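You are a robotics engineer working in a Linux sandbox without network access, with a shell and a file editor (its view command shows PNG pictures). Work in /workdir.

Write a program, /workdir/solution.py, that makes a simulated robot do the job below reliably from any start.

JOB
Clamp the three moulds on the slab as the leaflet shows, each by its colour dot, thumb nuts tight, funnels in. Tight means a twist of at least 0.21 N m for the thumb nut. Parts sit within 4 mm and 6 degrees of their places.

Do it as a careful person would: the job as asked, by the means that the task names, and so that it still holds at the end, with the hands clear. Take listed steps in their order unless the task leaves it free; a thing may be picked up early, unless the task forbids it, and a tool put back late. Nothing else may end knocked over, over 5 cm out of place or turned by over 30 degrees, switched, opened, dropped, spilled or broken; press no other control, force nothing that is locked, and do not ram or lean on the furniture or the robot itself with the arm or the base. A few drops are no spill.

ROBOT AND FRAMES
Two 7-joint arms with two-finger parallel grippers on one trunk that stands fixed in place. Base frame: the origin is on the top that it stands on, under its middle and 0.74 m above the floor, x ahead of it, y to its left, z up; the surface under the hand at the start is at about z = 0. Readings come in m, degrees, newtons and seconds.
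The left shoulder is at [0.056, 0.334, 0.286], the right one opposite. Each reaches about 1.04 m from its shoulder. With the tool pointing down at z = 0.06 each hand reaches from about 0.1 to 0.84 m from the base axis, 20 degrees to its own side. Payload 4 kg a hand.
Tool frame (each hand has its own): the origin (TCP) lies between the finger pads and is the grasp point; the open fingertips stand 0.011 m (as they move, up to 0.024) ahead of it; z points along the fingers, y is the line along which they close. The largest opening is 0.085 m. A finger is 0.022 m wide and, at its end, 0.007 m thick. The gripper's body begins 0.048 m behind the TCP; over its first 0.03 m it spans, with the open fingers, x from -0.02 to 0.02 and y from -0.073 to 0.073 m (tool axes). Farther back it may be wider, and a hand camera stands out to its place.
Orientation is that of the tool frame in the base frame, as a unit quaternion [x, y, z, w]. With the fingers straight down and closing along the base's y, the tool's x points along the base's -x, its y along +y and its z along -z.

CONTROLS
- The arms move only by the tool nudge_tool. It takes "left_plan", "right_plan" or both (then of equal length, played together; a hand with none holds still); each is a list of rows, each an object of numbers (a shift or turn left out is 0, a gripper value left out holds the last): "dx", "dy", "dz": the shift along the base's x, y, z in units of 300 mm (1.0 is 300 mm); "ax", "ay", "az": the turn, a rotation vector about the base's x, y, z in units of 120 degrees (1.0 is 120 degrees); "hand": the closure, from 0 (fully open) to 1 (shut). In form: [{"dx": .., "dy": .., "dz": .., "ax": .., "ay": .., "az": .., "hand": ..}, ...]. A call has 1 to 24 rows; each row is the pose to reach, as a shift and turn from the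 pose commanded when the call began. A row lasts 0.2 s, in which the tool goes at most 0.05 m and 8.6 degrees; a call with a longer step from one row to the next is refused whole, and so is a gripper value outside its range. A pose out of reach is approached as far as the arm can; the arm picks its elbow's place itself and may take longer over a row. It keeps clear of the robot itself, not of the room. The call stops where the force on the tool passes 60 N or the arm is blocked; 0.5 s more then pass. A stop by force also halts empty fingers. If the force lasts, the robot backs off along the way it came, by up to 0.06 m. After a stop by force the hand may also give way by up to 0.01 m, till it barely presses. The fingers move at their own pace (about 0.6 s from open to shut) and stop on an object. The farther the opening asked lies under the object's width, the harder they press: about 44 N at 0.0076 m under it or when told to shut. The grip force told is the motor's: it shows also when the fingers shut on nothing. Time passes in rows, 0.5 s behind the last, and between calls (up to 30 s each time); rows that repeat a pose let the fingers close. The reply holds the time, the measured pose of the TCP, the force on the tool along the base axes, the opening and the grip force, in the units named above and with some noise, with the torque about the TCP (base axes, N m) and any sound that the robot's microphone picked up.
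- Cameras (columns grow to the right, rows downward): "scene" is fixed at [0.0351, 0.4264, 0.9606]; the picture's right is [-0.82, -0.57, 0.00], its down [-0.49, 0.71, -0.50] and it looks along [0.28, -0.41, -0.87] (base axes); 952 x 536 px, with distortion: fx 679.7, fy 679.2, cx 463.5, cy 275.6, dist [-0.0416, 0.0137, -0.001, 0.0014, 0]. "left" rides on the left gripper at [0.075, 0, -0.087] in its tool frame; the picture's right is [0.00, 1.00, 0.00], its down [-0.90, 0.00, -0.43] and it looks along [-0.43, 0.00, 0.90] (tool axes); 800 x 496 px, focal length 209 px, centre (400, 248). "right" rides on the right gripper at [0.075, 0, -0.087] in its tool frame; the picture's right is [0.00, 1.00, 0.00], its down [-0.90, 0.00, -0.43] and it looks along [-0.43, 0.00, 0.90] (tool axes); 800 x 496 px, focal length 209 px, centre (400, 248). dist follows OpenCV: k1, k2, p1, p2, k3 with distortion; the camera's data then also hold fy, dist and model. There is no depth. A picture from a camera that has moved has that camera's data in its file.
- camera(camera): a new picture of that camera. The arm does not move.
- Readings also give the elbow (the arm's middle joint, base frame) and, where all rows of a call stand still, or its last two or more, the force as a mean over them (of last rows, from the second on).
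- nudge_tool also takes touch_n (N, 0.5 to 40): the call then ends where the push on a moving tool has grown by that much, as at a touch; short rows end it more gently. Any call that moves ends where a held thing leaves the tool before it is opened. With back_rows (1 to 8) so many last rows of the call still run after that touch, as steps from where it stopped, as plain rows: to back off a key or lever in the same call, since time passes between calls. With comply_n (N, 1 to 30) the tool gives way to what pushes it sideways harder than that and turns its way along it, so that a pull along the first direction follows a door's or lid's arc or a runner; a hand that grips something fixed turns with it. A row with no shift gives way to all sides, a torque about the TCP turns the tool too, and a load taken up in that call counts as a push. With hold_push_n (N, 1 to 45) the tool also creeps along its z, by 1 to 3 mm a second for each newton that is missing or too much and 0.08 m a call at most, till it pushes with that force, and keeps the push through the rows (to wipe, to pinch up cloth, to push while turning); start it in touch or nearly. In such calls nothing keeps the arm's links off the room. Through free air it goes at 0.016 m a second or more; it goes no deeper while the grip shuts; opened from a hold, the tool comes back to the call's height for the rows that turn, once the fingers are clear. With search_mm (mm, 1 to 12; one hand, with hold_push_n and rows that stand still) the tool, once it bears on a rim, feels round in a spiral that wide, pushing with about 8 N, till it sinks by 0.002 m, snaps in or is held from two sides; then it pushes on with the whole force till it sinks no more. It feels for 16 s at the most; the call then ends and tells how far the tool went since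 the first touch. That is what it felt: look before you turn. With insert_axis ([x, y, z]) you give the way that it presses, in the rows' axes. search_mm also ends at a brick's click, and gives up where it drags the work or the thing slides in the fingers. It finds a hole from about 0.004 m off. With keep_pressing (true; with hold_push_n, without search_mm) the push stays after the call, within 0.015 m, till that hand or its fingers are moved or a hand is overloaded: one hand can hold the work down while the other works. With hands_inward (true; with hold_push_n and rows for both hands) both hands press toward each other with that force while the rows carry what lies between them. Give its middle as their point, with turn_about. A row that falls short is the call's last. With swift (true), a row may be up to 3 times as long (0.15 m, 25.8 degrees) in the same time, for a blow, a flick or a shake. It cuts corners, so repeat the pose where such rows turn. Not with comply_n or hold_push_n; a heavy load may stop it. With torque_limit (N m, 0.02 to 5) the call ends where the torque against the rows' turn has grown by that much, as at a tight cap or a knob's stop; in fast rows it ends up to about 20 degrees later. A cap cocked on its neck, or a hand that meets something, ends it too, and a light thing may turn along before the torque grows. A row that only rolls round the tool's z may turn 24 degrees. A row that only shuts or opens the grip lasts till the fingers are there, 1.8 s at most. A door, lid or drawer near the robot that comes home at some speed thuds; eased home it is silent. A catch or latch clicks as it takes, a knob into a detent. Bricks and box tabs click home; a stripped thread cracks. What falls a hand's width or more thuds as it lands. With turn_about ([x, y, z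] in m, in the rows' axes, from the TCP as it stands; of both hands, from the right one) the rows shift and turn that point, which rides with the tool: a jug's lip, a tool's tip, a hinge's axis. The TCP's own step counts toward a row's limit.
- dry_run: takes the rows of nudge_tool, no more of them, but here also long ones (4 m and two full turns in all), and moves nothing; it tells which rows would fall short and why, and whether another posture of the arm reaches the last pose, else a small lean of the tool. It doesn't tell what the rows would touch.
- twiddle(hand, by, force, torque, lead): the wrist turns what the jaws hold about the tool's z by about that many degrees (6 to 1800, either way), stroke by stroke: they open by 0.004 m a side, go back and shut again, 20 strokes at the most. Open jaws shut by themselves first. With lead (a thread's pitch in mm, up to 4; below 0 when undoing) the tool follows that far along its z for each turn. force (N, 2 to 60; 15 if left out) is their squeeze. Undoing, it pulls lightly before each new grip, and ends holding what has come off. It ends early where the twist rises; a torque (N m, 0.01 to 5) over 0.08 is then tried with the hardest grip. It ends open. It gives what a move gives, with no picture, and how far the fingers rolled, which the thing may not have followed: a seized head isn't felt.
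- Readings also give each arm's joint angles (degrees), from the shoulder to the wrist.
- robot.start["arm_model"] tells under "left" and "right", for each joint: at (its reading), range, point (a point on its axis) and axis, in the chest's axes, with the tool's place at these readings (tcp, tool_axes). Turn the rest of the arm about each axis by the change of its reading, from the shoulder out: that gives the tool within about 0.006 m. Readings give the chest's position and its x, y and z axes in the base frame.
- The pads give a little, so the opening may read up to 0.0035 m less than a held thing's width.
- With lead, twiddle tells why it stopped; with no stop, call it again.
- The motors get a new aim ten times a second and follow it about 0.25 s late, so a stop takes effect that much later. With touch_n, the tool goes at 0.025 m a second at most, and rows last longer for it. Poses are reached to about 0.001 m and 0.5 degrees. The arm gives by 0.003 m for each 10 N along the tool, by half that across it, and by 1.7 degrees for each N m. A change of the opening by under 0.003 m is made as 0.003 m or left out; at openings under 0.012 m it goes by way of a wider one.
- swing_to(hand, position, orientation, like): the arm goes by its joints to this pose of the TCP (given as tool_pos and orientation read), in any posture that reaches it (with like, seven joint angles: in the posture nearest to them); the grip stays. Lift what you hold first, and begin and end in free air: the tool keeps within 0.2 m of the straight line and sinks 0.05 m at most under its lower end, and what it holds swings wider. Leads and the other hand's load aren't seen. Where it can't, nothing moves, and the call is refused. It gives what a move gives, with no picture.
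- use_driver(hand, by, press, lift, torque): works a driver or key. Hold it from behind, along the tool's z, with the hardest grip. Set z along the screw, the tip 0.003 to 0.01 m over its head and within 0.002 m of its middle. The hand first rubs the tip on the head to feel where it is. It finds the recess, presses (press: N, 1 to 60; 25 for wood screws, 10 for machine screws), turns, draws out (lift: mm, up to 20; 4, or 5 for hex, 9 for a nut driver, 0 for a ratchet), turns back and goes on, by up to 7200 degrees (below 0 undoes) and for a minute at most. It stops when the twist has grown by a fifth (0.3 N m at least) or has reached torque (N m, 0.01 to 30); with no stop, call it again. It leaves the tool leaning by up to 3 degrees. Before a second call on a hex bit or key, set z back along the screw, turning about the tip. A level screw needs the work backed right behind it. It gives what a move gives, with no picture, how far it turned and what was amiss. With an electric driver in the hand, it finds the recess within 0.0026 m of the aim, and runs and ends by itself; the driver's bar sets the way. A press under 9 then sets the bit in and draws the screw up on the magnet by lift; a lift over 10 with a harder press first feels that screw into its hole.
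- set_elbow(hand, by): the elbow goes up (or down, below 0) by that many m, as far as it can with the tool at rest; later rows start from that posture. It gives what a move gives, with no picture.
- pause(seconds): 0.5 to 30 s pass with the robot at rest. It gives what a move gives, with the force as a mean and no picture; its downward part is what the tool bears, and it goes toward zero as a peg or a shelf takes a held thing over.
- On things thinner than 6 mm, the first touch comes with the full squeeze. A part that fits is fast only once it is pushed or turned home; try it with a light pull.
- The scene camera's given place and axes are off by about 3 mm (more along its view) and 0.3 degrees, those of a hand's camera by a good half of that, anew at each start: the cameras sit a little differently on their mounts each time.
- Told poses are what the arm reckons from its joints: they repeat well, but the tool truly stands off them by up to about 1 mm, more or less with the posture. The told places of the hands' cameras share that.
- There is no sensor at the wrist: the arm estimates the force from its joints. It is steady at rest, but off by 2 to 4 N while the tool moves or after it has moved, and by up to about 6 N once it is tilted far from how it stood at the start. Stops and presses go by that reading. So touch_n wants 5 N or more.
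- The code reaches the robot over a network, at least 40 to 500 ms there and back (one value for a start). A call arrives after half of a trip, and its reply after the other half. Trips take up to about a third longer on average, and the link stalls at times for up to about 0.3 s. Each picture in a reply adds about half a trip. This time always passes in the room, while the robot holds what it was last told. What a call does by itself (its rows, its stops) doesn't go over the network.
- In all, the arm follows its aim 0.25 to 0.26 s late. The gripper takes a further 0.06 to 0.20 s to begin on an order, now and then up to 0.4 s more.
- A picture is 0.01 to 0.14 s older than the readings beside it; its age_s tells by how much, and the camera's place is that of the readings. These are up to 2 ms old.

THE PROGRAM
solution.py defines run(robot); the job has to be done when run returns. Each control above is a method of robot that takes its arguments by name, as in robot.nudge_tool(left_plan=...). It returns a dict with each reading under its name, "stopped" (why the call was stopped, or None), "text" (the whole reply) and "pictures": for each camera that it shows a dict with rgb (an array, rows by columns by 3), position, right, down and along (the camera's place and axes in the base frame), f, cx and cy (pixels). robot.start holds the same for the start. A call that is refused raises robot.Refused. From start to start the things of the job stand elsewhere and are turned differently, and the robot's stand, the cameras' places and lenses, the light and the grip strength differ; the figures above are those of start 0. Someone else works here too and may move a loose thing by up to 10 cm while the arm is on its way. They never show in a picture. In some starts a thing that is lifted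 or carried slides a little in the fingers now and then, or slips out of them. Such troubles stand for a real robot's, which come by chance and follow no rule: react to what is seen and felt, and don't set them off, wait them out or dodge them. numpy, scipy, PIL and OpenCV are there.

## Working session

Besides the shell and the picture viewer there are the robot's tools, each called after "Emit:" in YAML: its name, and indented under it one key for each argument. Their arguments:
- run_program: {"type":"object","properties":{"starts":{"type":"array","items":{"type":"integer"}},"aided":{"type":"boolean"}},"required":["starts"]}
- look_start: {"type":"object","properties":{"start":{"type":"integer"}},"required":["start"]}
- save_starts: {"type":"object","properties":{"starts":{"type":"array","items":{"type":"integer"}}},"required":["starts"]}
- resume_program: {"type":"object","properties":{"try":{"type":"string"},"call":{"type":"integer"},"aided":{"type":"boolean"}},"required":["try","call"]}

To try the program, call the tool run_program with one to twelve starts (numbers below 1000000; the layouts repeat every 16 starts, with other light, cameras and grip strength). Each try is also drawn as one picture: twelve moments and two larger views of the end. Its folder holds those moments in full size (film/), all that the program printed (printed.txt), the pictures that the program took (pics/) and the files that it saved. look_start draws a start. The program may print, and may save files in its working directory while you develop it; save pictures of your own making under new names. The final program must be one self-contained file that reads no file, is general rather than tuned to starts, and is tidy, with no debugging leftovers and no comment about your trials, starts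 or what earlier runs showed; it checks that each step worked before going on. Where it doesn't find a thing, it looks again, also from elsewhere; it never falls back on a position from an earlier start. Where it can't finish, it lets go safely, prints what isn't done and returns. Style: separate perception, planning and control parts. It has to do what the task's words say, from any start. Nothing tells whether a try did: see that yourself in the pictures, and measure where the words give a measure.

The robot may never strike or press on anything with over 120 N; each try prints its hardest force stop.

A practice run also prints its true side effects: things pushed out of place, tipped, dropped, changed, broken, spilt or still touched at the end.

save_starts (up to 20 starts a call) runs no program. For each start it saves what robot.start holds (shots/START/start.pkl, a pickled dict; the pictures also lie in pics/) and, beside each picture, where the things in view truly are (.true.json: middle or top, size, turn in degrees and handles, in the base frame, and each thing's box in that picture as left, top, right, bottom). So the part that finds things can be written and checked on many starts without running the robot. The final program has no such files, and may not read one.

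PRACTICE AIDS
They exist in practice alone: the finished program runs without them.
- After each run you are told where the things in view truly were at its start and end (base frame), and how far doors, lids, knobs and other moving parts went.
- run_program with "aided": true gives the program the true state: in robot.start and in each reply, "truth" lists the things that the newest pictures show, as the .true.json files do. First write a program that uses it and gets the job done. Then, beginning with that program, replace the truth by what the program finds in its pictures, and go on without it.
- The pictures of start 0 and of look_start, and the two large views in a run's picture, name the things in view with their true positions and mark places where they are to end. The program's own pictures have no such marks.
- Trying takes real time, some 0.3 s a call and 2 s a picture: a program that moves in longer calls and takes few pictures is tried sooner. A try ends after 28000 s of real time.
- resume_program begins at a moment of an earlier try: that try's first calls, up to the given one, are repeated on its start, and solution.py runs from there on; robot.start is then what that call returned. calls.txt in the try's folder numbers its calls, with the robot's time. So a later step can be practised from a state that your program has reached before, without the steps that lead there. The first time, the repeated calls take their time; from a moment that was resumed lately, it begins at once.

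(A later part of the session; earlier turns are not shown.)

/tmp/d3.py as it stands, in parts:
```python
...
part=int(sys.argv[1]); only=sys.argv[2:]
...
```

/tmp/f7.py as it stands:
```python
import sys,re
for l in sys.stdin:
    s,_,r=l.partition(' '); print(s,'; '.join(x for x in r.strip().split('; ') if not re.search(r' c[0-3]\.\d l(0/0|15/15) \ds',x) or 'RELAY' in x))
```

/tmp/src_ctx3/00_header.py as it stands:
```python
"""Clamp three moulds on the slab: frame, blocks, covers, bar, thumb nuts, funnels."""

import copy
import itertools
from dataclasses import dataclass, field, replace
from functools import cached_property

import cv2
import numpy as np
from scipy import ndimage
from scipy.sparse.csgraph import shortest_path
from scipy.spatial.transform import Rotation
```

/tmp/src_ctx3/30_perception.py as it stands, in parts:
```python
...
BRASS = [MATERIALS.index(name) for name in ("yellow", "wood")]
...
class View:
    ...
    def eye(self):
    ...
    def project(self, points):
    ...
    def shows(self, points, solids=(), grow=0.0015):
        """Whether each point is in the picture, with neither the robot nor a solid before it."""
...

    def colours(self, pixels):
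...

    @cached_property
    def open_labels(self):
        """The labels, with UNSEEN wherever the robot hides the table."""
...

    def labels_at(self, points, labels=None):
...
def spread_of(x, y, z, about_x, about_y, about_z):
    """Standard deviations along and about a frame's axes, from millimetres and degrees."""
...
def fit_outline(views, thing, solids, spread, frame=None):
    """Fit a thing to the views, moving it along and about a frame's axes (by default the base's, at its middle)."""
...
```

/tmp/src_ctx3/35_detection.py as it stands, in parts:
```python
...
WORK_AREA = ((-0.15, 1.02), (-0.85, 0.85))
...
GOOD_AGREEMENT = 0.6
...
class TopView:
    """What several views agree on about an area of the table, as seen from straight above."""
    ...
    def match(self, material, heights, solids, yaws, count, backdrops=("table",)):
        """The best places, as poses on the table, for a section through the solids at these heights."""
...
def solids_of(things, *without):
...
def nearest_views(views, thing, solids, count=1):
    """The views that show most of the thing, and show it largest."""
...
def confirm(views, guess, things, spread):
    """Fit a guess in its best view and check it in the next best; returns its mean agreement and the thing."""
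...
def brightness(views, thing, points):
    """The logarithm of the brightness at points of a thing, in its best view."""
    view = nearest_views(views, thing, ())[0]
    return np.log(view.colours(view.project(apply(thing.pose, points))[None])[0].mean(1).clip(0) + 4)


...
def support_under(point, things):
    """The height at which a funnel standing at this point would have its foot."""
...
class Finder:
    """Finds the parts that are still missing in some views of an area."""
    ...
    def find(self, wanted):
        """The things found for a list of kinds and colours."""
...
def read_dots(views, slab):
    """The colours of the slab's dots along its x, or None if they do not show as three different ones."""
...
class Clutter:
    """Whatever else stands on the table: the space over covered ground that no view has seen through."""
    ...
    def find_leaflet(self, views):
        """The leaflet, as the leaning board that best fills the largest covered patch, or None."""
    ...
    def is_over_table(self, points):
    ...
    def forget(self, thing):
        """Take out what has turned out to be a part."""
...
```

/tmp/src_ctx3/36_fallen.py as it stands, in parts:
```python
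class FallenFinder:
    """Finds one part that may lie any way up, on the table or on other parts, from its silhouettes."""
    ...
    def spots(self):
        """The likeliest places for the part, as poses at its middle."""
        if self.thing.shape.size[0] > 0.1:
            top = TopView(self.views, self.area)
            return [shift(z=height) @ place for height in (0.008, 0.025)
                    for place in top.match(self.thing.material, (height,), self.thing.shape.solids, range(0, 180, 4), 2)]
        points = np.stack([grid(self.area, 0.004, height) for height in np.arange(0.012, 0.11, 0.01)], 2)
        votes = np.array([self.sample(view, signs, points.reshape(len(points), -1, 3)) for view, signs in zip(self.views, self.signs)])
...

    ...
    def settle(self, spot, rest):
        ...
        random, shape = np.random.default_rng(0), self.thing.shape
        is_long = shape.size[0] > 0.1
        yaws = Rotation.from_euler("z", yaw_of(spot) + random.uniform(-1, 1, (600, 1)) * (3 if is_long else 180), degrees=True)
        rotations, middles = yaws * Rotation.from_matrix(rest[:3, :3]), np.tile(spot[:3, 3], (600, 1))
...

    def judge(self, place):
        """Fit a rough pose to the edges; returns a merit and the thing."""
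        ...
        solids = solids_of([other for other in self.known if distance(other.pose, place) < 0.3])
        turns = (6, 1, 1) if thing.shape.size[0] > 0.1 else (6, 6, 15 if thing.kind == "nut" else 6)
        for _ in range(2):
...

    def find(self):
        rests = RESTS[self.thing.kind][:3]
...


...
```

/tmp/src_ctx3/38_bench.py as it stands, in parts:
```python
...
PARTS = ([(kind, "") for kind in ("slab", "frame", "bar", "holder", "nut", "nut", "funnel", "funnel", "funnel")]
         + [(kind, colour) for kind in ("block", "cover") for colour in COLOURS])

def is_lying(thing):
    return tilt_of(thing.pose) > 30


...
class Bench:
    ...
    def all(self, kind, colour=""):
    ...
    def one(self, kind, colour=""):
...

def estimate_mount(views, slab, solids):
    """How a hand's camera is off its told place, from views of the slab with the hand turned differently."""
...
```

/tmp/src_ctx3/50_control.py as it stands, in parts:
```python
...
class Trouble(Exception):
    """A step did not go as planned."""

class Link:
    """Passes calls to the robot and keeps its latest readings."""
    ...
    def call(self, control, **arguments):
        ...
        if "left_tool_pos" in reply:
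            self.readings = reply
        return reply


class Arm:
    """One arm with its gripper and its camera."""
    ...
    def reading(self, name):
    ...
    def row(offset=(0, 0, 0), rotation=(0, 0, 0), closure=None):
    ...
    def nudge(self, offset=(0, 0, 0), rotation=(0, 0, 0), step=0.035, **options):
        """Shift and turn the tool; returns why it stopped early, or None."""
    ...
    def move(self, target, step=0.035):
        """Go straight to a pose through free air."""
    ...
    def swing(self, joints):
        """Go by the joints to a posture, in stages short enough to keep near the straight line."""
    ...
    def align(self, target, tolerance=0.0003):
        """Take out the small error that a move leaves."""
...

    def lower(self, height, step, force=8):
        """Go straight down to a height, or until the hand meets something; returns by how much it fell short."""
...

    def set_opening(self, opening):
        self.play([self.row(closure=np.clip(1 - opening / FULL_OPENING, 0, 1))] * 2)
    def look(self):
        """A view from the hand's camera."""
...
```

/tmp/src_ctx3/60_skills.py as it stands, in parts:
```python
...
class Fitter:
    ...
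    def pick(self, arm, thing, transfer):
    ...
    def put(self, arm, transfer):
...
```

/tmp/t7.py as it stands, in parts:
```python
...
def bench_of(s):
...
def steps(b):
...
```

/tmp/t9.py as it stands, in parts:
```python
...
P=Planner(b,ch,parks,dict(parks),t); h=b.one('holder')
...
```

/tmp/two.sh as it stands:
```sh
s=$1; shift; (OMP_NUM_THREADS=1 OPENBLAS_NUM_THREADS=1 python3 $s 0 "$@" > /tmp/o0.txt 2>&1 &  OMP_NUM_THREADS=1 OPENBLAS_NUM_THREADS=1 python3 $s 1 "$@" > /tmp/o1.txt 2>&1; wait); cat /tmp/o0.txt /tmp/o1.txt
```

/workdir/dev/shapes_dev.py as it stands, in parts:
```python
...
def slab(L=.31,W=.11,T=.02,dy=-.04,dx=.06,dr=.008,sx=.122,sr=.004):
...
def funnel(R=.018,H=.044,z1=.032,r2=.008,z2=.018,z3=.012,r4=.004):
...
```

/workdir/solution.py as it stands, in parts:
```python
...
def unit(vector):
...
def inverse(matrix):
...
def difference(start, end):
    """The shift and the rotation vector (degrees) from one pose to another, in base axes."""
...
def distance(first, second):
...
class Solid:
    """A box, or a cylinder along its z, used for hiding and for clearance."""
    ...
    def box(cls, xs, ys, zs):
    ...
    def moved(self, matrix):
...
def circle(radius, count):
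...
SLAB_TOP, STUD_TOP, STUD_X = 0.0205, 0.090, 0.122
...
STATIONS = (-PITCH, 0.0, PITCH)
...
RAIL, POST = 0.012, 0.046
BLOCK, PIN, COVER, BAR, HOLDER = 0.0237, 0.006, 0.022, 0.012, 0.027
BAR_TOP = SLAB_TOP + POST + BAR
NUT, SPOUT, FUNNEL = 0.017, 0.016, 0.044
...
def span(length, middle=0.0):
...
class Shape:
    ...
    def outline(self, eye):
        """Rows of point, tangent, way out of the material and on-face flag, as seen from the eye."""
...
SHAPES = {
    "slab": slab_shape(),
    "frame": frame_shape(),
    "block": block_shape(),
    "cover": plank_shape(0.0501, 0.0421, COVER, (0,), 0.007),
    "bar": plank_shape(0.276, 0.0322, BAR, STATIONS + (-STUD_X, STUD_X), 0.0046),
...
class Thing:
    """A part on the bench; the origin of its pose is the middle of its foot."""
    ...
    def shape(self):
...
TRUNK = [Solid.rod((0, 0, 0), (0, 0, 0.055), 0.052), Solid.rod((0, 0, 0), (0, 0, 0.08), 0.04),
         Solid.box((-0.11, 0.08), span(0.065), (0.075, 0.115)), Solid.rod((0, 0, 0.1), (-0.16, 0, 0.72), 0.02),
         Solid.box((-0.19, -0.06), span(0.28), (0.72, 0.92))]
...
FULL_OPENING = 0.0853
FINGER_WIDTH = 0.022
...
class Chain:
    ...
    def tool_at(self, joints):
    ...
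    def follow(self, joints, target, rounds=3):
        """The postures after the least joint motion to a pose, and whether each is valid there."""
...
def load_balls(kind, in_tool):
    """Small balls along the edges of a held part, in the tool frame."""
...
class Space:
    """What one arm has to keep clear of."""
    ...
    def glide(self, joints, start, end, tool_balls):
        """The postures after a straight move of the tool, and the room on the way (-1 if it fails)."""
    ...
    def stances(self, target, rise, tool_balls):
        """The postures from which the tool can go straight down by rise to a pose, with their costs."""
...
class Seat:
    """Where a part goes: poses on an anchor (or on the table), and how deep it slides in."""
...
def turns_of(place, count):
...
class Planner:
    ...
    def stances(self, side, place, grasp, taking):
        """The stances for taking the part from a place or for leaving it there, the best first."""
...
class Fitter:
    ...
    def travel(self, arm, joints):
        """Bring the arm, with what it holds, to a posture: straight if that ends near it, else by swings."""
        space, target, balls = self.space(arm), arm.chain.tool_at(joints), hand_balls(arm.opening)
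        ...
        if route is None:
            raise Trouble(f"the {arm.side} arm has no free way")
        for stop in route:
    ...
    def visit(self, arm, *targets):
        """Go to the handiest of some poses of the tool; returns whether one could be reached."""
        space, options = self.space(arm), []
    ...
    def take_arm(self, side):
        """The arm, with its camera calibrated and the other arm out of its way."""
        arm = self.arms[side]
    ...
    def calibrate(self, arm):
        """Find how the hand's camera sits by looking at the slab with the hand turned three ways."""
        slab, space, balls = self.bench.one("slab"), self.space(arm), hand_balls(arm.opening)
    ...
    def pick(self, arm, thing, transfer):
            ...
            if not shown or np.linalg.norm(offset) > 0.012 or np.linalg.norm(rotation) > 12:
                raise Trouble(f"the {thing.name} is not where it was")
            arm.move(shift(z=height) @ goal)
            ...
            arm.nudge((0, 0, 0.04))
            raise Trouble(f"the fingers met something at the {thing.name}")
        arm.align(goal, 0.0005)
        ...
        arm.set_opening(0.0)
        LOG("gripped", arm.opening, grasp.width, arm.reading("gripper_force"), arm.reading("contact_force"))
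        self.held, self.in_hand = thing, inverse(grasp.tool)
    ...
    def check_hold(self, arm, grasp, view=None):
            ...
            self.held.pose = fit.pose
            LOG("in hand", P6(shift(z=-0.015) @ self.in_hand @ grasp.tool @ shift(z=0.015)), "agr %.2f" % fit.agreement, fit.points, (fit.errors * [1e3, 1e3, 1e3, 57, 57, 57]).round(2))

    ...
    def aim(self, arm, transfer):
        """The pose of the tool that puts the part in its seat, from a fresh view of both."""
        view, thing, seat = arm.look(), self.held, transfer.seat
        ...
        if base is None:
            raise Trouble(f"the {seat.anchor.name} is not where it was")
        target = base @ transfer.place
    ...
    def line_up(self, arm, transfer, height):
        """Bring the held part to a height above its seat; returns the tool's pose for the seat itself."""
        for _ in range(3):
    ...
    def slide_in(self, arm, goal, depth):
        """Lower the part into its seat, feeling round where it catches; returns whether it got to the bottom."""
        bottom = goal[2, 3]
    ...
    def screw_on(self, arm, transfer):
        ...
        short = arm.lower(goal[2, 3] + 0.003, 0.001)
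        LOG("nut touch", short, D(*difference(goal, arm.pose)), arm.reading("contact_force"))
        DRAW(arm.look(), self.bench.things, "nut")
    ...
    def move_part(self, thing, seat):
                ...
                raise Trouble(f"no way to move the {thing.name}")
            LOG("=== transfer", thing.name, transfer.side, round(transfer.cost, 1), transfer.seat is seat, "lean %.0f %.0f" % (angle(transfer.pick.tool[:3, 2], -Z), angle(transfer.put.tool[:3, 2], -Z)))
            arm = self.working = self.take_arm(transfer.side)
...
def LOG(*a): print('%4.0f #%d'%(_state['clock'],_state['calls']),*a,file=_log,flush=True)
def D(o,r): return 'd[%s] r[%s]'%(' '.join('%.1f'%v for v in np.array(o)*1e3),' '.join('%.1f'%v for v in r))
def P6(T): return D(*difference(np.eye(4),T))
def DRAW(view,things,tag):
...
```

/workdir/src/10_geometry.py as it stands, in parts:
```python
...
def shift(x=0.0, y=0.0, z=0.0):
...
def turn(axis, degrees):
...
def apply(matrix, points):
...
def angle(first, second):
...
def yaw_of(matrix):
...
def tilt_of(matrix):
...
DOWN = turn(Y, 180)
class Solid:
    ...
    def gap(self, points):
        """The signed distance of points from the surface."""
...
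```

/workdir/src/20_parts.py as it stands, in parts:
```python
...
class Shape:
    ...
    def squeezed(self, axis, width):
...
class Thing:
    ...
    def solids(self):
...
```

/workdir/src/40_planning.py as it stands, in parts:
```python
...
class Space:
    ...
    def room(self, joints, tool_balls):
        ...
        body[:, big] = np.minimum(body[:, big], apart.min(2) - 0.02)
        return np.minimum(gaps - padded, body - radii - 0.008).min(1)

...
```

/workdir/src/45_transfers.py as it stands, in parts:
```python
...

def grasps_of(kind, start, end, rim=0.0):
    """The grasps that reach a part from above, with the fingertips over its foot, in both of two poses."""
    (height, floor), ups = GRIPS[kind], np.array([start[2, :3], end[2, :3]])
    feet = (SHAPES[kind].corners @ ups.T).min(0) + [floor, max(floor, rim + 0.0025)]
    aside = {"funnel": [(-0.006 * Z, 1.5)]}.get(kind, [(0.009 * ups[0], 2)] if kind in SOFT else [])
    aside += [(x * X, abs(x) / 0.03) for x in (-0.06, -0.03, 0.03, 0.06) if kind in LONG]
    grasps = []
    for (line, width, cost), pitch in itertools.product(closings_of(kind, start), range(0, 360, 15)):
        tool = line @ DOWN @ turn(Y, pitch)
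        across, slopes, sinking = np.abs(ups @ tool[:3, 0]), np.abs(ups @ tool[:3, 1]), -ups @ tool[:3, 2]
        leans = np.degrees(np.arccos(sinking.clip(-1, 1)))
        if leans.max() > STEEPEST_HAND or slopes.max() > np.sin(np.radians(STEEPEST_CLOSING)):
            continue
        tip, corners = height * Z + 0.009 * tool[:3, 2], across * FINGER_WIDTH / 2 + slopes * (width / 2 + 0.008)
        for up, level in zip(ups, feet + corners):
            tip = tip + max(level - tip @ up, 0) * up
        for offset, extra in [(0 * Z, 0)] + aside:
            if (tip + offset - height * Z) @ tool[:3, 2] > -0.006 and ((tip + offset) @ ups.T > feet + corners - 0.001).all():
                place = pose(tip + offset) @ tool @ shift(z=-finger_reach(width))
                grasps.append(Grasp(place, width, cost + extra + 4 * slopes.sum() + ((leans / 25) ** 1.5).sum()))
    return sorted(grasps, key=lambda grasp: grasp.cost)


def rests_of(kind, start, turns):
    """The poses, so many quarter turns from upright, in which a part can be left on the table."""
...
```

```bash
cd /workdir && python3 - <<'E'
p='src/45_transfers.py'; s=open(p).read()
s=s.replace('''    aside = {"funnel": [(-0.006 * Z, 1.5)]}.get(kind, [(0.009 * ups[0], 2)] if kind in SOFT else [])
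    aside += [(x * X, abs(x) / 0.03) for x in (-0.06, -0.03, 0.03, 0.06) if kind in LONG]
''','''    aside = [(0.009 * ups[0], 2)] * (kind in SOFT) + [(-0.006 * Z, 1.5), (-0.012 * Z, 3)] * (kind == "funnel")
    aside += [(x * X, abs(x) / 0.03) for x in (-0.06, -0.03, 0.03, 0.06)] * (kind in LONG)
''')
s=s.replace('''            if (tip + offset - height * Z) @ tool[:3, 2] > -0.006 and ((tip + offset) @ ups.T > feet + corners - 0.001).all():
''','''            sunk = (tip + offset - height * Z) @ tool[:3, 2]
            if -0.006 < sunk < 0.012 and ((tip + offset) @ ups.T > feet + corners - 0.001).all():
''')
open(p,'w').write(s)
p='src/40_planning.py'; s=open(p).read()
s=s.replace("return np.minimum(gaps - padded, body - radii - 0.008).min(1)","return np.minimum(gaps - padded, body - radii - np.where(big, 0.008, 0.006)).min(1)")
open(p,'w').write(s)
E
python3 /tmp/t9.py; python3 /tmp/t7.py 171 | python3 /tmp/f7.py
```

```text
[ 0.071 -0.027  0.019] [ 0.105 -0.018  0.006] 68.73964606820961 gap to trunk 0.00835312338085599
3.5 [0.57 0.16 0.81] cam [-0.8 -0.2  0.6] [-1, 11, 0, 48] 24 7 [(6, 0, 0), (7, 0, 0)]
3.5 [0.57 0.16 0.81] cam [ 0.8  0.2 -0.6] [-1, 11, 0, 66] 23 7 [(9, 0, 0), (9, 0, 0)]
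5.0 [0.57 0.16 0.81] cam [-0.8 -0.2  0.6] [5, 17, 6, 52] 19 5 [(6, 0, 0), (7, 0, 0)]
5.0 [0.57 0.16 0.81] cam [ 0.8  0.2 -0.6] [5, 17, 6, 71] 19 5 [(9, 0, 0), (9, 0, 0)]
5.9 [0.75 0.21 0.63] cam [-0.6 -0.2  0.8] [0, 12, 14, 76] 9 6 [(6, 0, 0), (7, 0, 0)]
5.9 [0.75 0.21 0.63] cam [ 0.6  0.2 -0.8] [0, 12, 14, 76] 11 6 [(8, 0, 0), (8, 0, 0)]
7.4 [0.75 0.21 0.63] cam [-0.6 -0.2  0.8] [5, 17, 18, 81] 10 4 [(6, 0, 0), (7, 0, 0)]
7.4 [0.75 0.21 0.63] cam [ 0.6  0.2 -0.8] [5, 17, 18, 82] 10 4 [(8, 0, 0), (8, 0, 0)]
8.8 [ 0.65 -0.32  0.69] cam [ 0.8  0.3 -0.6] [5, 17, -2, 67] 27 4 [(8, 0, 0), (9, 0, 0)]
8.8 [ 0.65 -0.32  0.69] cam [-0.8 -0.3  0.6] [5, 17, -2, 67] 34 4 [(8, 0, 0), (9, 0, 0)]
10.9 [ 0.83 -0.22  0.52] cam [ 0.6  0.4 -0.7] [5, 17, 8, 70] 16 4 [(8, 0, 0), (8, 0, 0)]
10.9 [ 0.83 -0.22  0.52] cam [-0.6 -0.4  0.7] [5, 17, 8, 70] 13 4 [(8, 0, 0), (7, 0, 0)]
171 yblo r c4.1 l30/30 1s; ycov r c6.0 l30/30 5s; RELAY nnut r c1.3 l0/0 8s; ffun r c4.4 l22/45 6s; RELAY ffun l c17.7 l36/33 41s; ffun r c5.8 l45/45 3s
```

```bash
cd /workdir && python3 - <<'E'
p='src/45_transfers.py'; s=open(p).read()
a=s.index('def grasps_of'); b=s.index('def rests_of')
s=s[:a]+'''def grasps_of(kind, start, end, rim=0.0):
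    """The grasps that reach a part from above, with the fingertips over its foot, in both of two poses."""
    (height, floor), ups = GRIPS[kind], np.array([start[2, :3], end[2, :3]])
    feet = (SHAPES[kind].corners @ ups.T).min(0) + [floor, max(floor, rim + 0.0025)]
    offsets = [(0 * Z, 0)] + [(0.011 * ups[0], 2)] * (kind in SOFT) + [(-0.006 * Z, 1.5), (-0.011 * Z, 3)] * (kind == "funnel")
    offsets += [(x * X, abs(x) / 0.03) for x in (-0.06, -0.03, 0.03, 0.06)] * (kind in LONG)
    grasps = []
    for (line, width, cost), pitch in itertools.product(closings_of(kind, start), range(0, 360, 15)):
        tool = line @ DOWN @ turn(Y, pitch)
        slopes, leans = np.abs(ups @ tool[:3, 1]), np.array([angle(tool[:3, 2], -up) for up in ups])
        if leans.max() > STEEPEST_HAND or slopes.max() > np.sin(np.radians(STEEPEST_CLOSING)):
            continue
        levels = feet + np.abs(ups @ tool[:3, 0]) * FINGER_WIDTH / 2 + slopes * (width / 2 + 0.008)
        for offset, extra in offsets:
            tip = height * Z + offset + 0.009 * tool[:3, 2]
            for up, level in zip(ups, levels):
                tip = tip + max(level - tip @ up, 0) * up
            if -0.006 < (tip - height * Z) @ tool[:3, 2] < 0.012 and (ups @ tip > levels - 0.001).all():
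                place = pose(tip) @ tool @ shift(z=-finger_reach(width))
                grasps.append(Grasp(place, width, cost + extra + 4 * slopes.sum() + ((leans / 25) ** 1.5).sum()))
    return grasps


'''+s[b:]
s=s.replace("[(0.011 * ups[0], 2)]","[(0.012 * ups[0], 2)]")
open(p,'w').write(s)
E
python3 /tmp/t9.py | head -8; cat > /tmp/t10.py <<'E'
exec(open('/tmp/t7.py').read().split('for s in map')[0])
rng=np.random.default_rng(int(sys.argv[1])); s=(166,172)[int(sys.argv[1])]
for kind,ri in (('cover',1),('cover',2),('cover',3),('block',1),('block',3),('nut',1),('nut',2),('funnel',2),('funnel',3),('bar',1)):
    b,ch,parks=bench_of(s)
    for t,seat in steps(b):
        if t.kind==kind and seat.anchor.kind!='holder': break
        t.pose=seat.pose(seat.places[0])
    t.pose=pose(t.middle*[1,1,0])@turn(Z,yaw_of(t.pose) if kind=='bar' else rng.uniform(0,360))@resting(kind,RESTS[kind][ri]@turn(Z,rng.uniform(0,360)*(kind in ROUND))); out=[]
    for k in range(5):
        t0=time.time(); P=Planner(b,ch,parks,dict(parks),t); tr=P.direct(seat) or P.relay(seat)
        if tr is None: out.append('FAIL'); break
        t.pose=tr.seat.pose(tr.place)
        out.append('%s c%.1f l%d/%d ->t%.0f %.0fs'%(tr.side[0],tr.cost,angle(tr.pick.tool[:3,2],-Z)+.5,angle(tr.put.tool[:3,2],-Z)+.5,tilt_of(t.pose),time.time()-t0))
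        if tr.seat is seat: break
        if kind=='bar': t.pose=pose(t.middle*[1,1,0])@turn(Z,yaw_of(t.pose))
    print(s,kind,ri,'; '.join(out),flush=True)
E
time bash /tmp/two.sh /tmp/t10.py
```

```text
[ 0.071 -0.027  0.019] [ 0.105 -0.018  0.006] 68.73964606820961 gap to trunk 0.00835312338085599
3.5 [0.57 0.16 0.81] cam [-0.8 -0.2  0.6] [-1, 11, 0, 48] 24 7 [(6, 0, 0), (7, 0, 0)]
5.0 [0.57 0.16 0.81] cam [-0.8 -0.2  0.6] [5, 17, 6, 52] 19 5 [(6, 0, 0), (7, 0, 0)]
6.5 [0.57 0.16 0.81] cam [-0.8 -0.2  0.6] [9, 21, 10, 56] 17 5 [(6, 6, 3), (7, 5, 3)]
5.9 [0.75 0.21 0.63] cam [-0.6 -0.2  0.8] [0, 12, 14, 76] 9 6 [(6, 0, 0), (7, 0, 0)]
7.4 [0.75 0.21 0.63] cam [-0.6 -0.2  0.8] [5, 17, 17, 81] 10 4 [(6, 0, 0), (7, 0, 0)]
8.9 [0.75 0.21 0.63] cam [-0.6 -0.2  0.8] [10, 22, 20, 85] 8 4 [(6, 6, 0), (7, 6, 0)]
10.3 [0.4  0.61 0.69] cam [-0.8 -0.1  0.6] [2, 14, -1, 33] 27 4 [(0, 0, 0), (8, 0, 0)]
166 cover 1 l c7.5 l45/45 ->t0 1s
166 cover 2 l c6.8 l45/45 ->t0 1s
166 cover 3 l c12.0 l45/45 ->t90 9s; l c6.0 l45/45 ->t0 1s
166 block 1 l c8.4 l30/60 ->t0 2s
166 block 3 r c12.2 l45/45 ->t90 17s; r c6.3 l45/45 ->t0 6s; l c0.5 l0/0 ->t0 1s
166 nut 1 r c6.1 l0/0 ->t90 20s; r c6.0 l45/45 ->t0 8s; l c0.4 l0/0 ->t0 2s
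166 nut 2 l c11.9 l45/45 ->t90 18s; l c6.5 l45/45 ->t0 11s; l c0.4 l0/0 ->t0 3s
166 funnel 2 r c5.7 l45/45 ->t0 4s
166 funnel 3 r c12.2 l60/30 ->t90 20s; r c5.9 l30/60 ->t0 3s
166 bar 1 l c12.3 l0/32 ->t122 4s; r c0.6 l0/0 ->t0 1s
172 cover 1 l c7.4 l30/60 ->t0 1s
172 cover 2 l c6.2 l0/0 ->t90 8s; l c5.9 l45/45 ->t0 1s
172 cover 3 r c11.7 l45/45 ->t90 11s; r c6.0 l45/45 ->t0 1s
172 block 1 r c7.3 l45/45 ->t0 2s
172 block 3 r c12.3 l45/45 ->t90 11s; r c6.5 l30/60 ->t0 1s
172 nut 1 r c6.3 l45/45 ->t0 11s; r c0.6 l0/0 ->t0 4s
172 nut 2 r c11.6 l30/60 ->t90 14s; r c6.5 l45/45 ->t0 11s; r c0.6 l0/0 ->t0 4s
172 funnel 2 FAIL
172 funnel 3 r c13.2 l30/60 ->t90 20s; r c6.1 l30/60 ->t0 1s
172 bar 1 l c13.4 l0/32 ->t122 5s; l c0.6 l0/0 ->t0 1s
real	2m12.716s
user	4m11.840s
sys	0m0.314s
```

```bash
cd /workdir && cat > /tmp/t11.py <<'E'
exec(open('/tmp/t7.py').read().split('for s in map')[0])
B=hand_balls(0.04); B=B[B[:,2]<-0.04]; ring=np.vstack([np.column_stack([apply(turn(Z,a),B[:,:3]),B[:,3]]) for a in range(0,360,15)])
for s in range(160,176):
    b,ch,parks=bench_of(s); slab=b.one('slab'); row=[]
    for x in (-STUD_X,STUD_X):
        W=apply(slab.pose@shift(x,0,BAR_TOP+0.004+finger_reach(0.03))@DOWN,ring[:,:3]); lf=b.one('leaflet')
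        row.append((round(1e3*min((q.gap(W)-ring[:,3]).min() for q in lf.solids())) if lf else None,round(1e3*(b.clutter.gap(W)-ring[:,3]).min()),round(1e3*min((q.gap(W)-ring[:,3]).min() for q in TRUNK+[c.column for c in ch.values()]))))
    print(s,row)
E
python3 /tmp/t11.py
```

```text
160 [(97, 355, 308), (304, 517, 97)]
161 [(362, 524, 65), (155, 410, 229)]
162 [(246, 401, 144), (251, 407, 118)]
163 [(221, 378, 87), (234, 409, 87)]
164 [(94, 333, 231), (305, 497, 39)]
165 [(353, 509, 52), (211, 453, 159)]
166 [(199, 417, 177), (298, 464, 18)]
167 [(95, 346, 293), (306, 466, 85)]
168 [(301, 483, 97), (116, 381, 263)]
169 [(219, 375, 133), (205, 418, 124)]
170 [(320, 467, 51), (334, 485, 62)]
171 [(434, 615, 153), (225, 452, 212)]
172 [(371, 503, 32), (216, 488, 157)]
173 [(407, 621, 251), (198, 461, 280)]
174 [(376, 471, 20), (324, 502, 89)]
175 [(171, 431, 232), (362, 537, 52)]
```

```bash
cd /workdir && python3 - <<'E'
p='src/36_fallen.py'; s=open(p).read()
s=s.replace('''        if self.thing.shape.size[0] > 0.1:
            top = TopView(self.views, self.area)
            return [shift(z=height) @ place for height in (0.008, 0.025)
                    for place in top.match(self.thing.material, (height,), self.thing.shape.solids, range(0, 180, 4), 2)]
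''','''        if self.thing.kind in LONG:
            top, plank = TopView(self.views, self.area), [Solid.box(*map(span, self.thing.shape.size[:2]), (0, 1))]
            return [shift(z=height) @ place for height in (0.008, 0.03, 0.06)
                    for place in top.match(self.thing.material, (height,), plank, range(0, 180, 4), 1)]
''')
s=s.replace('''        is_long = shape.size[0] > 0.1
''','''        is_long = self.thing.kind in LONG
''').replace('''turns = (6, 1, 1) if thing.shape.size[0] > 0.1 else''','''turns = (6, 1, 1) if thing.kind in LONG else''')
a=s.index('    def find(self)')
s=s[:a]+'''    def guesses(self):
        """A merit and a thing for each likely place, the best first; the merit is 0 where no outline fits."""
        rests = [rest for rest in RESTS[self.thing.kind] if quarter_turns(rest) < 2 or self.thing.kind == "funnel"]
        results = [max((self.judge(self.settle(spot, rest)) for rest in rests), key=lambda result: result[0]) for spot in self.spots()]
        return [(merit, right_way_up(self.views, thing)) for merit, thing in sorted(results, key=lambda result: -result[0])]


def right_way_up(views, thing):
    """Turn a part whose outline is the same both ways up so that it agrees with the look of its faces."""
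    height = {"block": BLOCK, "nut": NUT + 0.0048}.get(thing.kind, thing.shape.size[2])
    flipped = replace(thing, pose=thing.pose @ shift(z=height) @ turn(X, 180))
    if thing.kind == "bar":
        return min((thing, flipped), key=lambda option: tilt_of(option.pose))
    if thing.kind == "nut":
        return max((thing, flipped), key=lambda option: brass_share(views, option) + 0.15 * (tilt_of(option.pose) < 45))
    if thing.kind in SOFT:
        hollow_on_top = hollowness(views, thing) - hollowness(views, flipped)
        return flipped if hollow_on_top * (1 if thing.kind == "block" else -1) < 0 else thing
    return thing


def brass_share(views, nut):
    """How much of the brass boss under a nut shows where it should."""
    ring = circle(1.0, 16)
    points = apply(nut.pose, np.vstack([0.006 * ring - 0.0005 * Z, 0.0085 * ring + 0.002 * Z]))
    shown = [view.labels_at(points[None])[0][view.shows(points, nut.solids(), 0.0)] for view in views]
    return np.isin(np.concatenate(shown), BRASS).sum() / (sum(map(len, shown)) + 8)


def hollowness(views, thing, radius=0.0095):
    """Above zero if the top of a mould half is hollow out to a radius, below zero if it is flat, zero if it is unseen."""
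    inner, rim = (apply(thing.pose, circle(size, 24) + thing.shape.size[2] * Z) for size in (radius, 0.0175))
    total = 0.0
    for view in views:
        facing = unit(view.eye - inner[0]) @ thing.pose[:3, 2]
        if facing > 0.15 and view.shows(rim).mean() > 0.7:
            total += facing ** 2 * (np.median(view.shades(rim)) - view.shades(inner).mean() - 0.18)
    return total


'''
open(p,'w').write(s)

p='src/30_perception.py'; s=open(p).read()
s=s.replace('''    @cached_property
    def open_labels''','''    def shades(self, points):
        """The logarithm of the brightness at some points."""
        return np.log(self.colours(self.project(points)[None])[0].mean(1).clip(0) + 4)

    @cached_property
    def open_labels''')
open(p,'w').write(s)
p='src/35_detection.py'; s=open(p).read()
s=s.replace('''    """The logarithm of the brightness at points of a thing, in its best view."""
    view = nearest_views(views, thing, ())[0]
    return np.log(view.colours(view.project(apply(thing.pose, points))[None])[0].mean(1).clip(0) + 4)
''','''    """The shades at points of a thing, in its best view."""
    return nearest_views(views, thing, ())[0].shades(apply(thing.pose, points))
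''')
open(p,'w').write(s)

p='src/38_bench.py'; s=open(p).read()
a=s.index('def is_lying'); b=s.index('def estimate_mount')
s=s[:a]+'''def area_about(point, reach):
    return [span(2 * reach, middle) for middle in point[:2]]


class Bench:
    """Where the parts are, as last seen."""

    def __init__(self):
        self.things, self.clutter, self.dots, self.last_seen = [], None, None, {}

    def all(self, kind, colour=""):
        return [thing for thing in self.things if (thing.kind, thing.colour) == (kind, colour)]

    def one(self, kind, colour=""):
        return next(iter(self.all(kind, colour)), None)

    def loose(self):
        return [thing for thing in self.things if not thing.fitted and thing.kind not in ("leaflet", "slab")]

    def missing(self):
        wanted = list(PARTS)
        for thing in self.things:
            if (thing.kind, thing.colour) in wanted:
                wanted.remove((thing.kind, thing.colour))
        return wanted

    def near(self, place, reach, *without):
        """The solids of the things within reach of a point."""
        return solids_of([thing for thing in self.things if np.linalg.norm(thing.middle - place)
                          < reach + thing.shape.size[0] / 2], *without)

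    def add(self, thing):
        thing.pose = self.at_rest(thing, thing.pose)
        self.things.append(thing)
        if self.clutter:
            self.clutter.forget(thing)

    def lose(self, thing):
        LOG("LOST", thing.name)
        self.things.remove(thing)
        self.last_seen[thing.kind, thing.colour] = thing.middle

    def at_rest(self, thing, place):
        """A fitted pose, set upright on what bears the part if it is nearly so."""
        middle, corners = apply(place, thing.shape.size[2] / 2 * Z), thing.shape.corners
        level = shift(*middle[:2], support_under(middle, self.things) if thing.kind == "funnel" else 0) @ turn(Z, yaw_of(place))
        return level if np.abs(apply(level, corners) - apply(place, corners))[:, 2].max() < 0.005 else place

    # Stock taking

    def find_missing(self, views, area=WORK_AREA):
        """Look for missing parts in their usual ways to lie."""
        for thing in Finder(views, area, self.things).find(self.missing()):
            self.add(thing)
        slab = self.one("slab")
        for flip in (0, 180) if slab and not self.dots else ():
            if dots := read_dots(views, replace(slab, pose=slab.pose @ turn(Z, flip))):
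                self.dots, slab.pose = dots, slab.pose @ turn(Z, flip)
                break

    def recheck(self, views):
        """Give up the loose parts that these views do not show in their places, and follow the slab if it has moved."""
        slab, spread = self.one("slab"), spread_of(3, 3, 1, 0.2, 0.2, 2)
        for thing in self.loose():
            if confirm(views, thing, [other for other in self.things if other is not thing], spread)[0] < GOOD_AGREEMENT - 0.1:
                self.lose(thing)
        if slab:
            for found in Finder(views, area_about(slab.middle, 0.4), self.loose()).find([("slab", "")]):
                self.move_slab(max(turns_of(found.pose, 2), key=lambda place: place[:3, 0] @ slab.pose[:3, 0]))

    def map_clutter(self, views):
        self.things = [thing for thing in self.things if thing.kind != "leaflet"]
        self.things += filter(None, [Clutter(views, self.things).find_leaflet(views)])
        self.clutter = Clutter(views, self.things)

    def move_slab(self, place):
        slab = self.one("slab")
        motion = shift(*place[:2, 3]) @ turn(Z, yaw_of(place)) @ inverse(slab.pose)
        for thing in [slab] + [thing for thing in self.things if thing.fitted]:
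            thing.pose = motion @ thing.pose

    # Close looks

    def measure(self, view, thing, place, spread):
        """Fit a thing to one view, starting from a pose."""
        solids = self.near((view.eye + thing.middle) / 2, 0.2, thing)
        return fit_outline([view], replace(thing, pose=place), solids, spread)

    def check_loose(self, view, thing, trusted):
        """Fit a loose part anew; returns whether it is there, or None if too little of it shows."""
        is_long = thing.shape.size[0] > 0.1
        if tilt_of(thing.pose) < 0.01:
            spread = spread_of(4, 4, 0.7, 0.2, 0.2, 0.2 if thing.kind == "funnel" else 2 if is_long else 6)
        else:
            spread = spread_of(3, 3, 1.5, 1, 1, 1.5) if is_long else spread_of(3.5, 3.5, 2, 4, 4, 8)
        fit = self.measure(view, thing, thing.pose, spread)
        if fit.points < 0.6 * len(thing.shape.outline(apply(inverse(thing.pose), view.eye))) and not (trusted and fit.points > 25):
            return None
        if fit.agreement < GOOD_AGREEMENT - 0.1:
            return False
        if trusted or (fit.agreement > 0.8 and fit.errors[:2].max() < 0.001):
            thing.pose = self.at_rest(thing, fit.pose)
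        return not trusted or self.shows_its_face(view, thing)

    def shows_its_face(self, view, thing):
        """Whether a part that seems to be upright is not upside down, nor the other half of its mould."""
        if quarter_turns(thing.pose) or right_way_up([view], thing) is thing:
            return True
        if thing.kind == "block" and hollowness([view], thing, 0.003) > 0:
            for half in [half for half in self.loose() if half.colour == thing.colour]:
                self.lose(half)
                self.add(Thing("cover" if half.kind == "block" else "block", half.pose, half.colour))
        return False

    def review(self, view, focus):
        """Check the loose parts about one of them, and look for any that has gone; returns whether that one showed."""
        around = [thing for thing in self.loose() if np.linalg.norm(thing.middle - focus.middle) < 0.15 + thing.shape.size[0] / 2]
        there = {thing: self.check_loose(view, thing, thing is focus) for thing in sorted(around, key=lambda t: -t.shape.size[0])}
        gone = [thing for thing in self.things if there.get(thing) is False]
        for thing in gone:
            self.lose(thing)
        if any(tilt_of(thing.pose) < 1 for thing in gone):
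            self.find_missing([view], area_about(focus.middle, 0.25))
        return bool(there[focus])

    def follow_slab(self, view):
        slab = self.one("slab")
        fit = self.measure(view, slab, slab.pose, spread_of(3, 3, 0.5, 0.08, 0.08, 1.2))
        LOG("after: slab %.2f" % fit.agreement, fit.points, D(*difference(slab.pose, fit.pose)))
        if fit.points >= 40 and fit.agreement > GOOD_AGREEMENT:
            self.move_slab(fit.cautious)

    def sight(self, view, anchor):
        """The pose of the thing that takes a part, as this view shows it; None if it is not there."""
        slab, motion, shown = self.one("slab"), np.eye(4), False
        steps = [(slab, 2.5)] if anchor is slab or anchor.fitted else []
        steps += [(anchor, 1 if anchor.fitted else 2.5)] if anchor is not slab else []
        for thing, play in steps:
            spread = spread_of(play, play, 0.5, 0.08, 0.08, min(play / thing.shape.size[0] / 10, 2))
            fit = self.measure(view, thing, motion @ thing.pose, spread)
            LOG("sight", thing.name, "%.2f" % fit.agreement, fit.points, D(*difference(motion @ thing.pose, fit.pose)), (fit.errors * [1e3, 1e3, 1e3, 57, 57, 57]).round(2))
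            if fit.points >= 25 and fit.agreement > GOOD_AGREEMENT:
                motion, shown = fit.cautious @ inverse(thing.pose), True
            elif fit.points >= 60 and not shown:
                return None
        return motion @ anchor.pose

    def misfit(self, view, thing):
        """How far a part on the slab shows from its place, and its pose; the first is None if too little shows."""
        slab = self.one("slab")
        seen = self.sight(view, slab)
        wanted = thing.pose if seen is None else seen @ inverse(slab.pose) @ thing.pose
        lean = min(0.2 / thing.shape.size[0], 3)
        spin = {"nut": 15, "funnel": 0.1}.get(thing.kind, lean)
        fit = self.measure(view, thing, wanted, spread_of(1.5, 1.5, 2.5, lean, lean, spin))
        LOG("after:", thing.name, "%.2f" % fit.agreement, fit.points, D(*difference(wanted, fit.pose)), (fit.errors * [1e3, 1e3, 1e3, 57, 57, 57]).round(2))
        if fit.points < 20 or fit.agreement < GOOD_AGREEMENT - 0.1:
            return None if fit.points < 20 else np.inf, thing.pose
        errors = apply(fit.pose, thing.shape.corners) - apply(wanted, thing.shape.corners)
        return max(errors[:, 2].max(), np.linalg.norm(errors.mean(0)[:2])), fit.pose


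'''+s[b:]
open(p,'w').write(s)

p='src/50_control.py'; s=open(p).read()
s=s.replace('''            self.readings = reply
        return reply
''','''            self.readings = reply
        if "left the tool" in (reply.get("stopped") or ""):
            raise Trouble("the part slipped out of the fingers")
        return reply
''')
a=s.index('    def lower(self'); b=s.index('    def set_opening')
s=s[:a]+'''    def creep(self, point, step, force=8):
        """Go straight to a point, or until the hand meets something; returns whether it did."""
        return bool(self.nudge(point - self.pose[:3, 3], step=step, touch_n=force))

    def lower(self, height, step):
        """Go straight down to a height, or until the hand meets something; returns whether it did."""
        return self.creep(np.r_[self.pose[:2, 3], height], step)

    def feel_in(self):
        """Let the held part bear lightly on a rim and feel round; returns whether it sank."""
        height = self.pose[2, 3]
        reply = self.play([self.row()] * 2, hold_push_n=8, search_mm=3, insert_axis=[0, 0, -1])
        return bool(reply["stopped"]) and height - self.pose[2, 3] > 0.0015

    def screw(self, torque):
        """Turn the nut between the jaws down its stud; returns whether its twist reached the torque."""
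        for _ in range(8):
            reply = self.link.call("twiddle", hand=self.side, by=1800, force=15, torque=torque, lead=1.25)
            LOG("twiddle", reply["text"][reply["text"].index("chest axes"):].split("\\n", 1)[-1][:300], self.opening, self.pose[2, 3])
            if reply["stopped"]:
                return "torque asked for" in reply["stopped"]
        return False

    def settle(self):
        self.link.call("pause", seconds=1.0)

'''+s[b:]
open(p,'w').write(s)
E
cat > src/60_skills.py <<'E'
# ============================================================================
# Control: getting about and looking round
# ============================================================================

SURVEY_HEIGHT = 0.33
SURVEY_SPOTS = ((0.28, 0.12), (0.56, 0.13), (0.53, 0.48), (0.27, 0.6))  # for the left hand; it parks at the last
OTHER_SPOTS = ((0.36, 0.04), (0.66, 0.05), (0.68, 0.32), (0.38, 0.36), (0.27, 0.6))
WIDE_LOOKS, CLOSE_LOOKS = ((0.17, 0.04), (0.17, 0.12), (0.27, 0.04)), ((0.11, 0.07), (0.17, 0.1), (0.17, 0), (0.27, 0))
SURE_MERIT = 1.1


class Scout:
    """Moves the arms through free air and keeps the bench up to date with their cameras."""

    def __init__(self, robot):
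        link = Link(robot)
        self.arms = {side: Arm(link, side) for side in ("left", "right")}
        self.arms["left"].other, self.arms["right"].other = self.arms["right"], self.arms["left"]
        self.bench, self.parks, self.surveys = Bench(), {}, 0
        self.working, self.held, self.in_hand = self.arms["left"], None, None

    def space(self, arm):
        things = [thing for thing in self.bench.things if thing is not self.held]
        return Space(arm.chain, things, self.bench.clutter, arm.other.chain, arm.other.joints)

    def travel(self, arm, joints):
        """Bring the arm, with what it holds, to a posture: straight if that ends near it, else by swings."""
        space, target, balls = self.space(arm), arm.chain.tool_at(joints), hand_balls(arm.opening)
        if self.held:
            balls = np.vstack([balls, load_balls(self.held.kind, self.in_hand)])
        end, room = space.glide(arm.joints[None], arm.pose, target, balls)
        needed = min(0.02, space.room(np.array([arm.joints, joints]), balls).min() - 0.002)
        if room[0] > max(needed, 0) and np.abs(end[0] - joints).max() < 0.15:
            arm.move(target)
            return
        route = space.route(arm.joints, joints, balls)
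        if route is None:
            raise Trouble(f"the {arm.side} arm has no free way")
        for stop in route:
            arm.swing(stop)

    def visit(self, arm, *targets):
        """Go to the handiest of some poses of the tool; returns whether one could be reached."""
        space, balls, options = self.space(arm), hand_balls(arm.opening), []
        for target in targets:
            joints, costs = space.stances(target, balls)
            options += zip(costs + np.abs(joints - arm.joints).max(1, initial=0) / 3, joints)
        for _, joints in sorted(options, key=lambda option: option[0])[:9:3]:
            try:
                self.travel(arm, joints)
                return True
            except Trouble as trouble:
                print(trouble)
        return False

    def withdraw(self, arm):
        """Back the hand away from the parts, straight up if there is room for that."""
        rise, space = min(0.15 - arm.pose[2, 3], 0.1), self.space(arm)
        ways = [share * rise * way for share in (1, 0.4) for way in (Z, -arm.pose[:3, 2])] if rise > 0.01 else []
        for way in ways:
            end, valid = arm.chain.follow(arm.joints[None], pose(way) @ arm.pose, 8)
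            if valid[0] and space.room(np.linspace(arm.joints, end[0], 5)[2:], hand_balls(arm.opening)).min() > -0.003:
                arm.creep(arm.pose[:3, 3] + way, 0.005, 15)
                return

    def park(self, arm):
        if arm.side in self.parks and np.abs(arm.joints - self.parks[arm.side]).max() > 0.2:
            self.travel(arm, self.parks[arm.side])

    def take_arm(self, side):
        """The arm, with its camera calibrated and the other arm out of its way."""
        arm = self.arms[side]
        self.park(arm.other)
        self.working = arm
        if arm.mount_error is None and self.bench.one("slab"):
            self.calibrate(arm)
        return arm

    def calibrate(self, arm):
        """Find how the hand's camera sits by looking at the slab with the hand turned three ways."""
        slab, space, balls = self.bench.one("slab"), self.space(arm), hand_balls(arm.opening)
        outward, plans = unit((slab.middle - arm.chain.shoulder) * [1, 1, 0]), []
        for height, reach in itertools.product((0.14, 0.2, 0.27), (0, 0.08, -0.08, 0.16)):
            for place in turns_of(pose(slab.pose[:3, 3] + reach * outward + height * Z) @ turn(Z, yaw_of(slab.pose)), 8):
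                joints, costs = space.stances(place @ DOWN, balls)
                for sense in (1, -1) if len(joints) else ():
                    room = space.glide(joints, place @ DOWN, place @ turn(Z, sense * 170) @ DOWN, balls)[1]
                    plans += [(cost + np.abs(start - arm.joints).max() / 3, start, sense)
                              for start, cost, free in zip(joints, costs, room) if free > 0.02]
            if plans:
                break
        else:
            arm.mount_error = np.eye(4)
            return
        _, start, sense = min(plans, key=lambda plan: plan[0])
        self.travel(arm, start)
        views = [arm.look()]
        for _ in range(2):
            arm.move(pose(arm.pose[:3, 3]) @ turn(Z, sense * 85) @ pose(rotation=arm.pose[:3, :3]))
            views.append(arm.look())
        result = estimate_mount(views, slab, self.bench.near(slab.middle, 0.3, slab))
        LOG("mount", arm.side, result and P6(result[0]), result and P6(result[1]))
        if result is None and self.surveys < 2:
            raise Moved("the slab is not where it was")
        arm.mount_error = result[0] if result else np.eye(4)
        self.bench.move_slab(result[1] if result else slab.pose)

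    def survey(self):
        """Views of the whole table from both hands, which end parked; every second survey is from other places."""
        views, spots = [], OTHER_SPOTS if self.surveys % 2 else SURVEY_SPOTS
        for arm in self.arms.values() if not self.surveys else ():
            arm.move(shift(z=max(SURVEY_HEIGHT - arm.pose[2, 3], 0)) @ arm.pose)
        self.surveys += 1
        for arm in sorted(self.arms.values(), key=lambda arm: abs(arm.pose[1, 3])):
            sign = 1 if arm.side == "left" else -1
            for x, y in spots:
                if self.visit(arm, shift(x, sign * y, SURVEY_HEIGHT) @ turn(Z, sign * 90) @ DOWN):
                    views.append(arm.look())
            self.parks.setdefault(arm.side, arm.joints)
            self.park(arm)
        return views

    def take_stock(self):
        """Survey the table and bring the bench up to date; returns the views."""
        views = self.survey()
        self.bench.recheck(views)
        self.bench.find_missing(views)
        self.bench.map_clutter(views)
        LOG("stock: missing", self.bench.missing(), self.bench.dots)
        return views

    def look_round(self, point, looks, bearings=(0, 120, 240)):
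        """Views of a point from several sides; looks are pairs of the hand's height and its distance, the best first."""
        views, fixed = [], self.working
        for arm in sorted(self.arms.values(), key=lambda arm: np.linalg.norm(arm.chain.shoulder - point) - 0.15 * (arm is fixed)):
            self.take_arm(arm.side)
            for bearing in sorted(bearings, key=lambda bearing: (bearing - yaw_of(arm.pose @ DOWN) + 60) % 360):
                for height, back in looks:
                    place = shift(*point[:2], max(height, point[2] + 0.08))
                    if self.visit(arm, *(place @ turn(Z, bearing + aside) @ shift(x=-back) @ DOWN for aside in (0, 30, -30))):
                        views.append(arm.look())
                        break
            if len(views) >= min(len(bearings), 2):
                break
        return views

    def search(self, kind, colour):
        """Look for a missing part about where it was last seen, and failing that all over the table."""
        point = self.bench.last_seen.pop((kind, colour), None)
        if point is not None and kind in GRIPS:
            if self.follow_up(self.look_round(point, WIDE_LOOKS), area_about(point, 0.32), kind, colour):
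                return
        views = self.take_stock()
        if (kind, colour) in self.bench.missing() and kind in GRIPS:
            self.follow_up(views, WORK_AREA, kind, colour)

    def follow_up(self, views, area, kind, colour):
        """Take a close look at whatever may be the part in these views; returns whether it was found."""
        guesses = FallenFinder(views, area, self.bench.things, kind, colour).guesses() if views else []
        LOG("guesses", [(round(m, 2), t.middle.round(3), round(tilt_of(t.pose))) for m, t in guesses])
        for _, guess in [guess for guess in guesses if self.bench.clutter.is_over_table(guess[1].middle[None])][:3]:
            facing = np.degrees(np.arctan2(guess.pose[1, 2], guess.pose[0, 2]))
            close = self.look_round(guess.middle, CLOSE_LOOKS, facing + np.array([0, 120, 240]))
            area = area_about(guess.middle, 0.07 + SHAPES[kind].size[0] / 2)
            for merit, thing in FallenFinder(close, area, self.bench.things, kind, colour).guesses()[:1] if close else ():
                LOG("close look", thing.name, round(merit, 2), thing.middle.round(3), round(tilt_of(thing.pose)))
                for view in close: DRAW(view, self.bench.things + [thing], "search")
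                if merit > SURE_MERIT:
                    self.bench.add(thing)
                    return True
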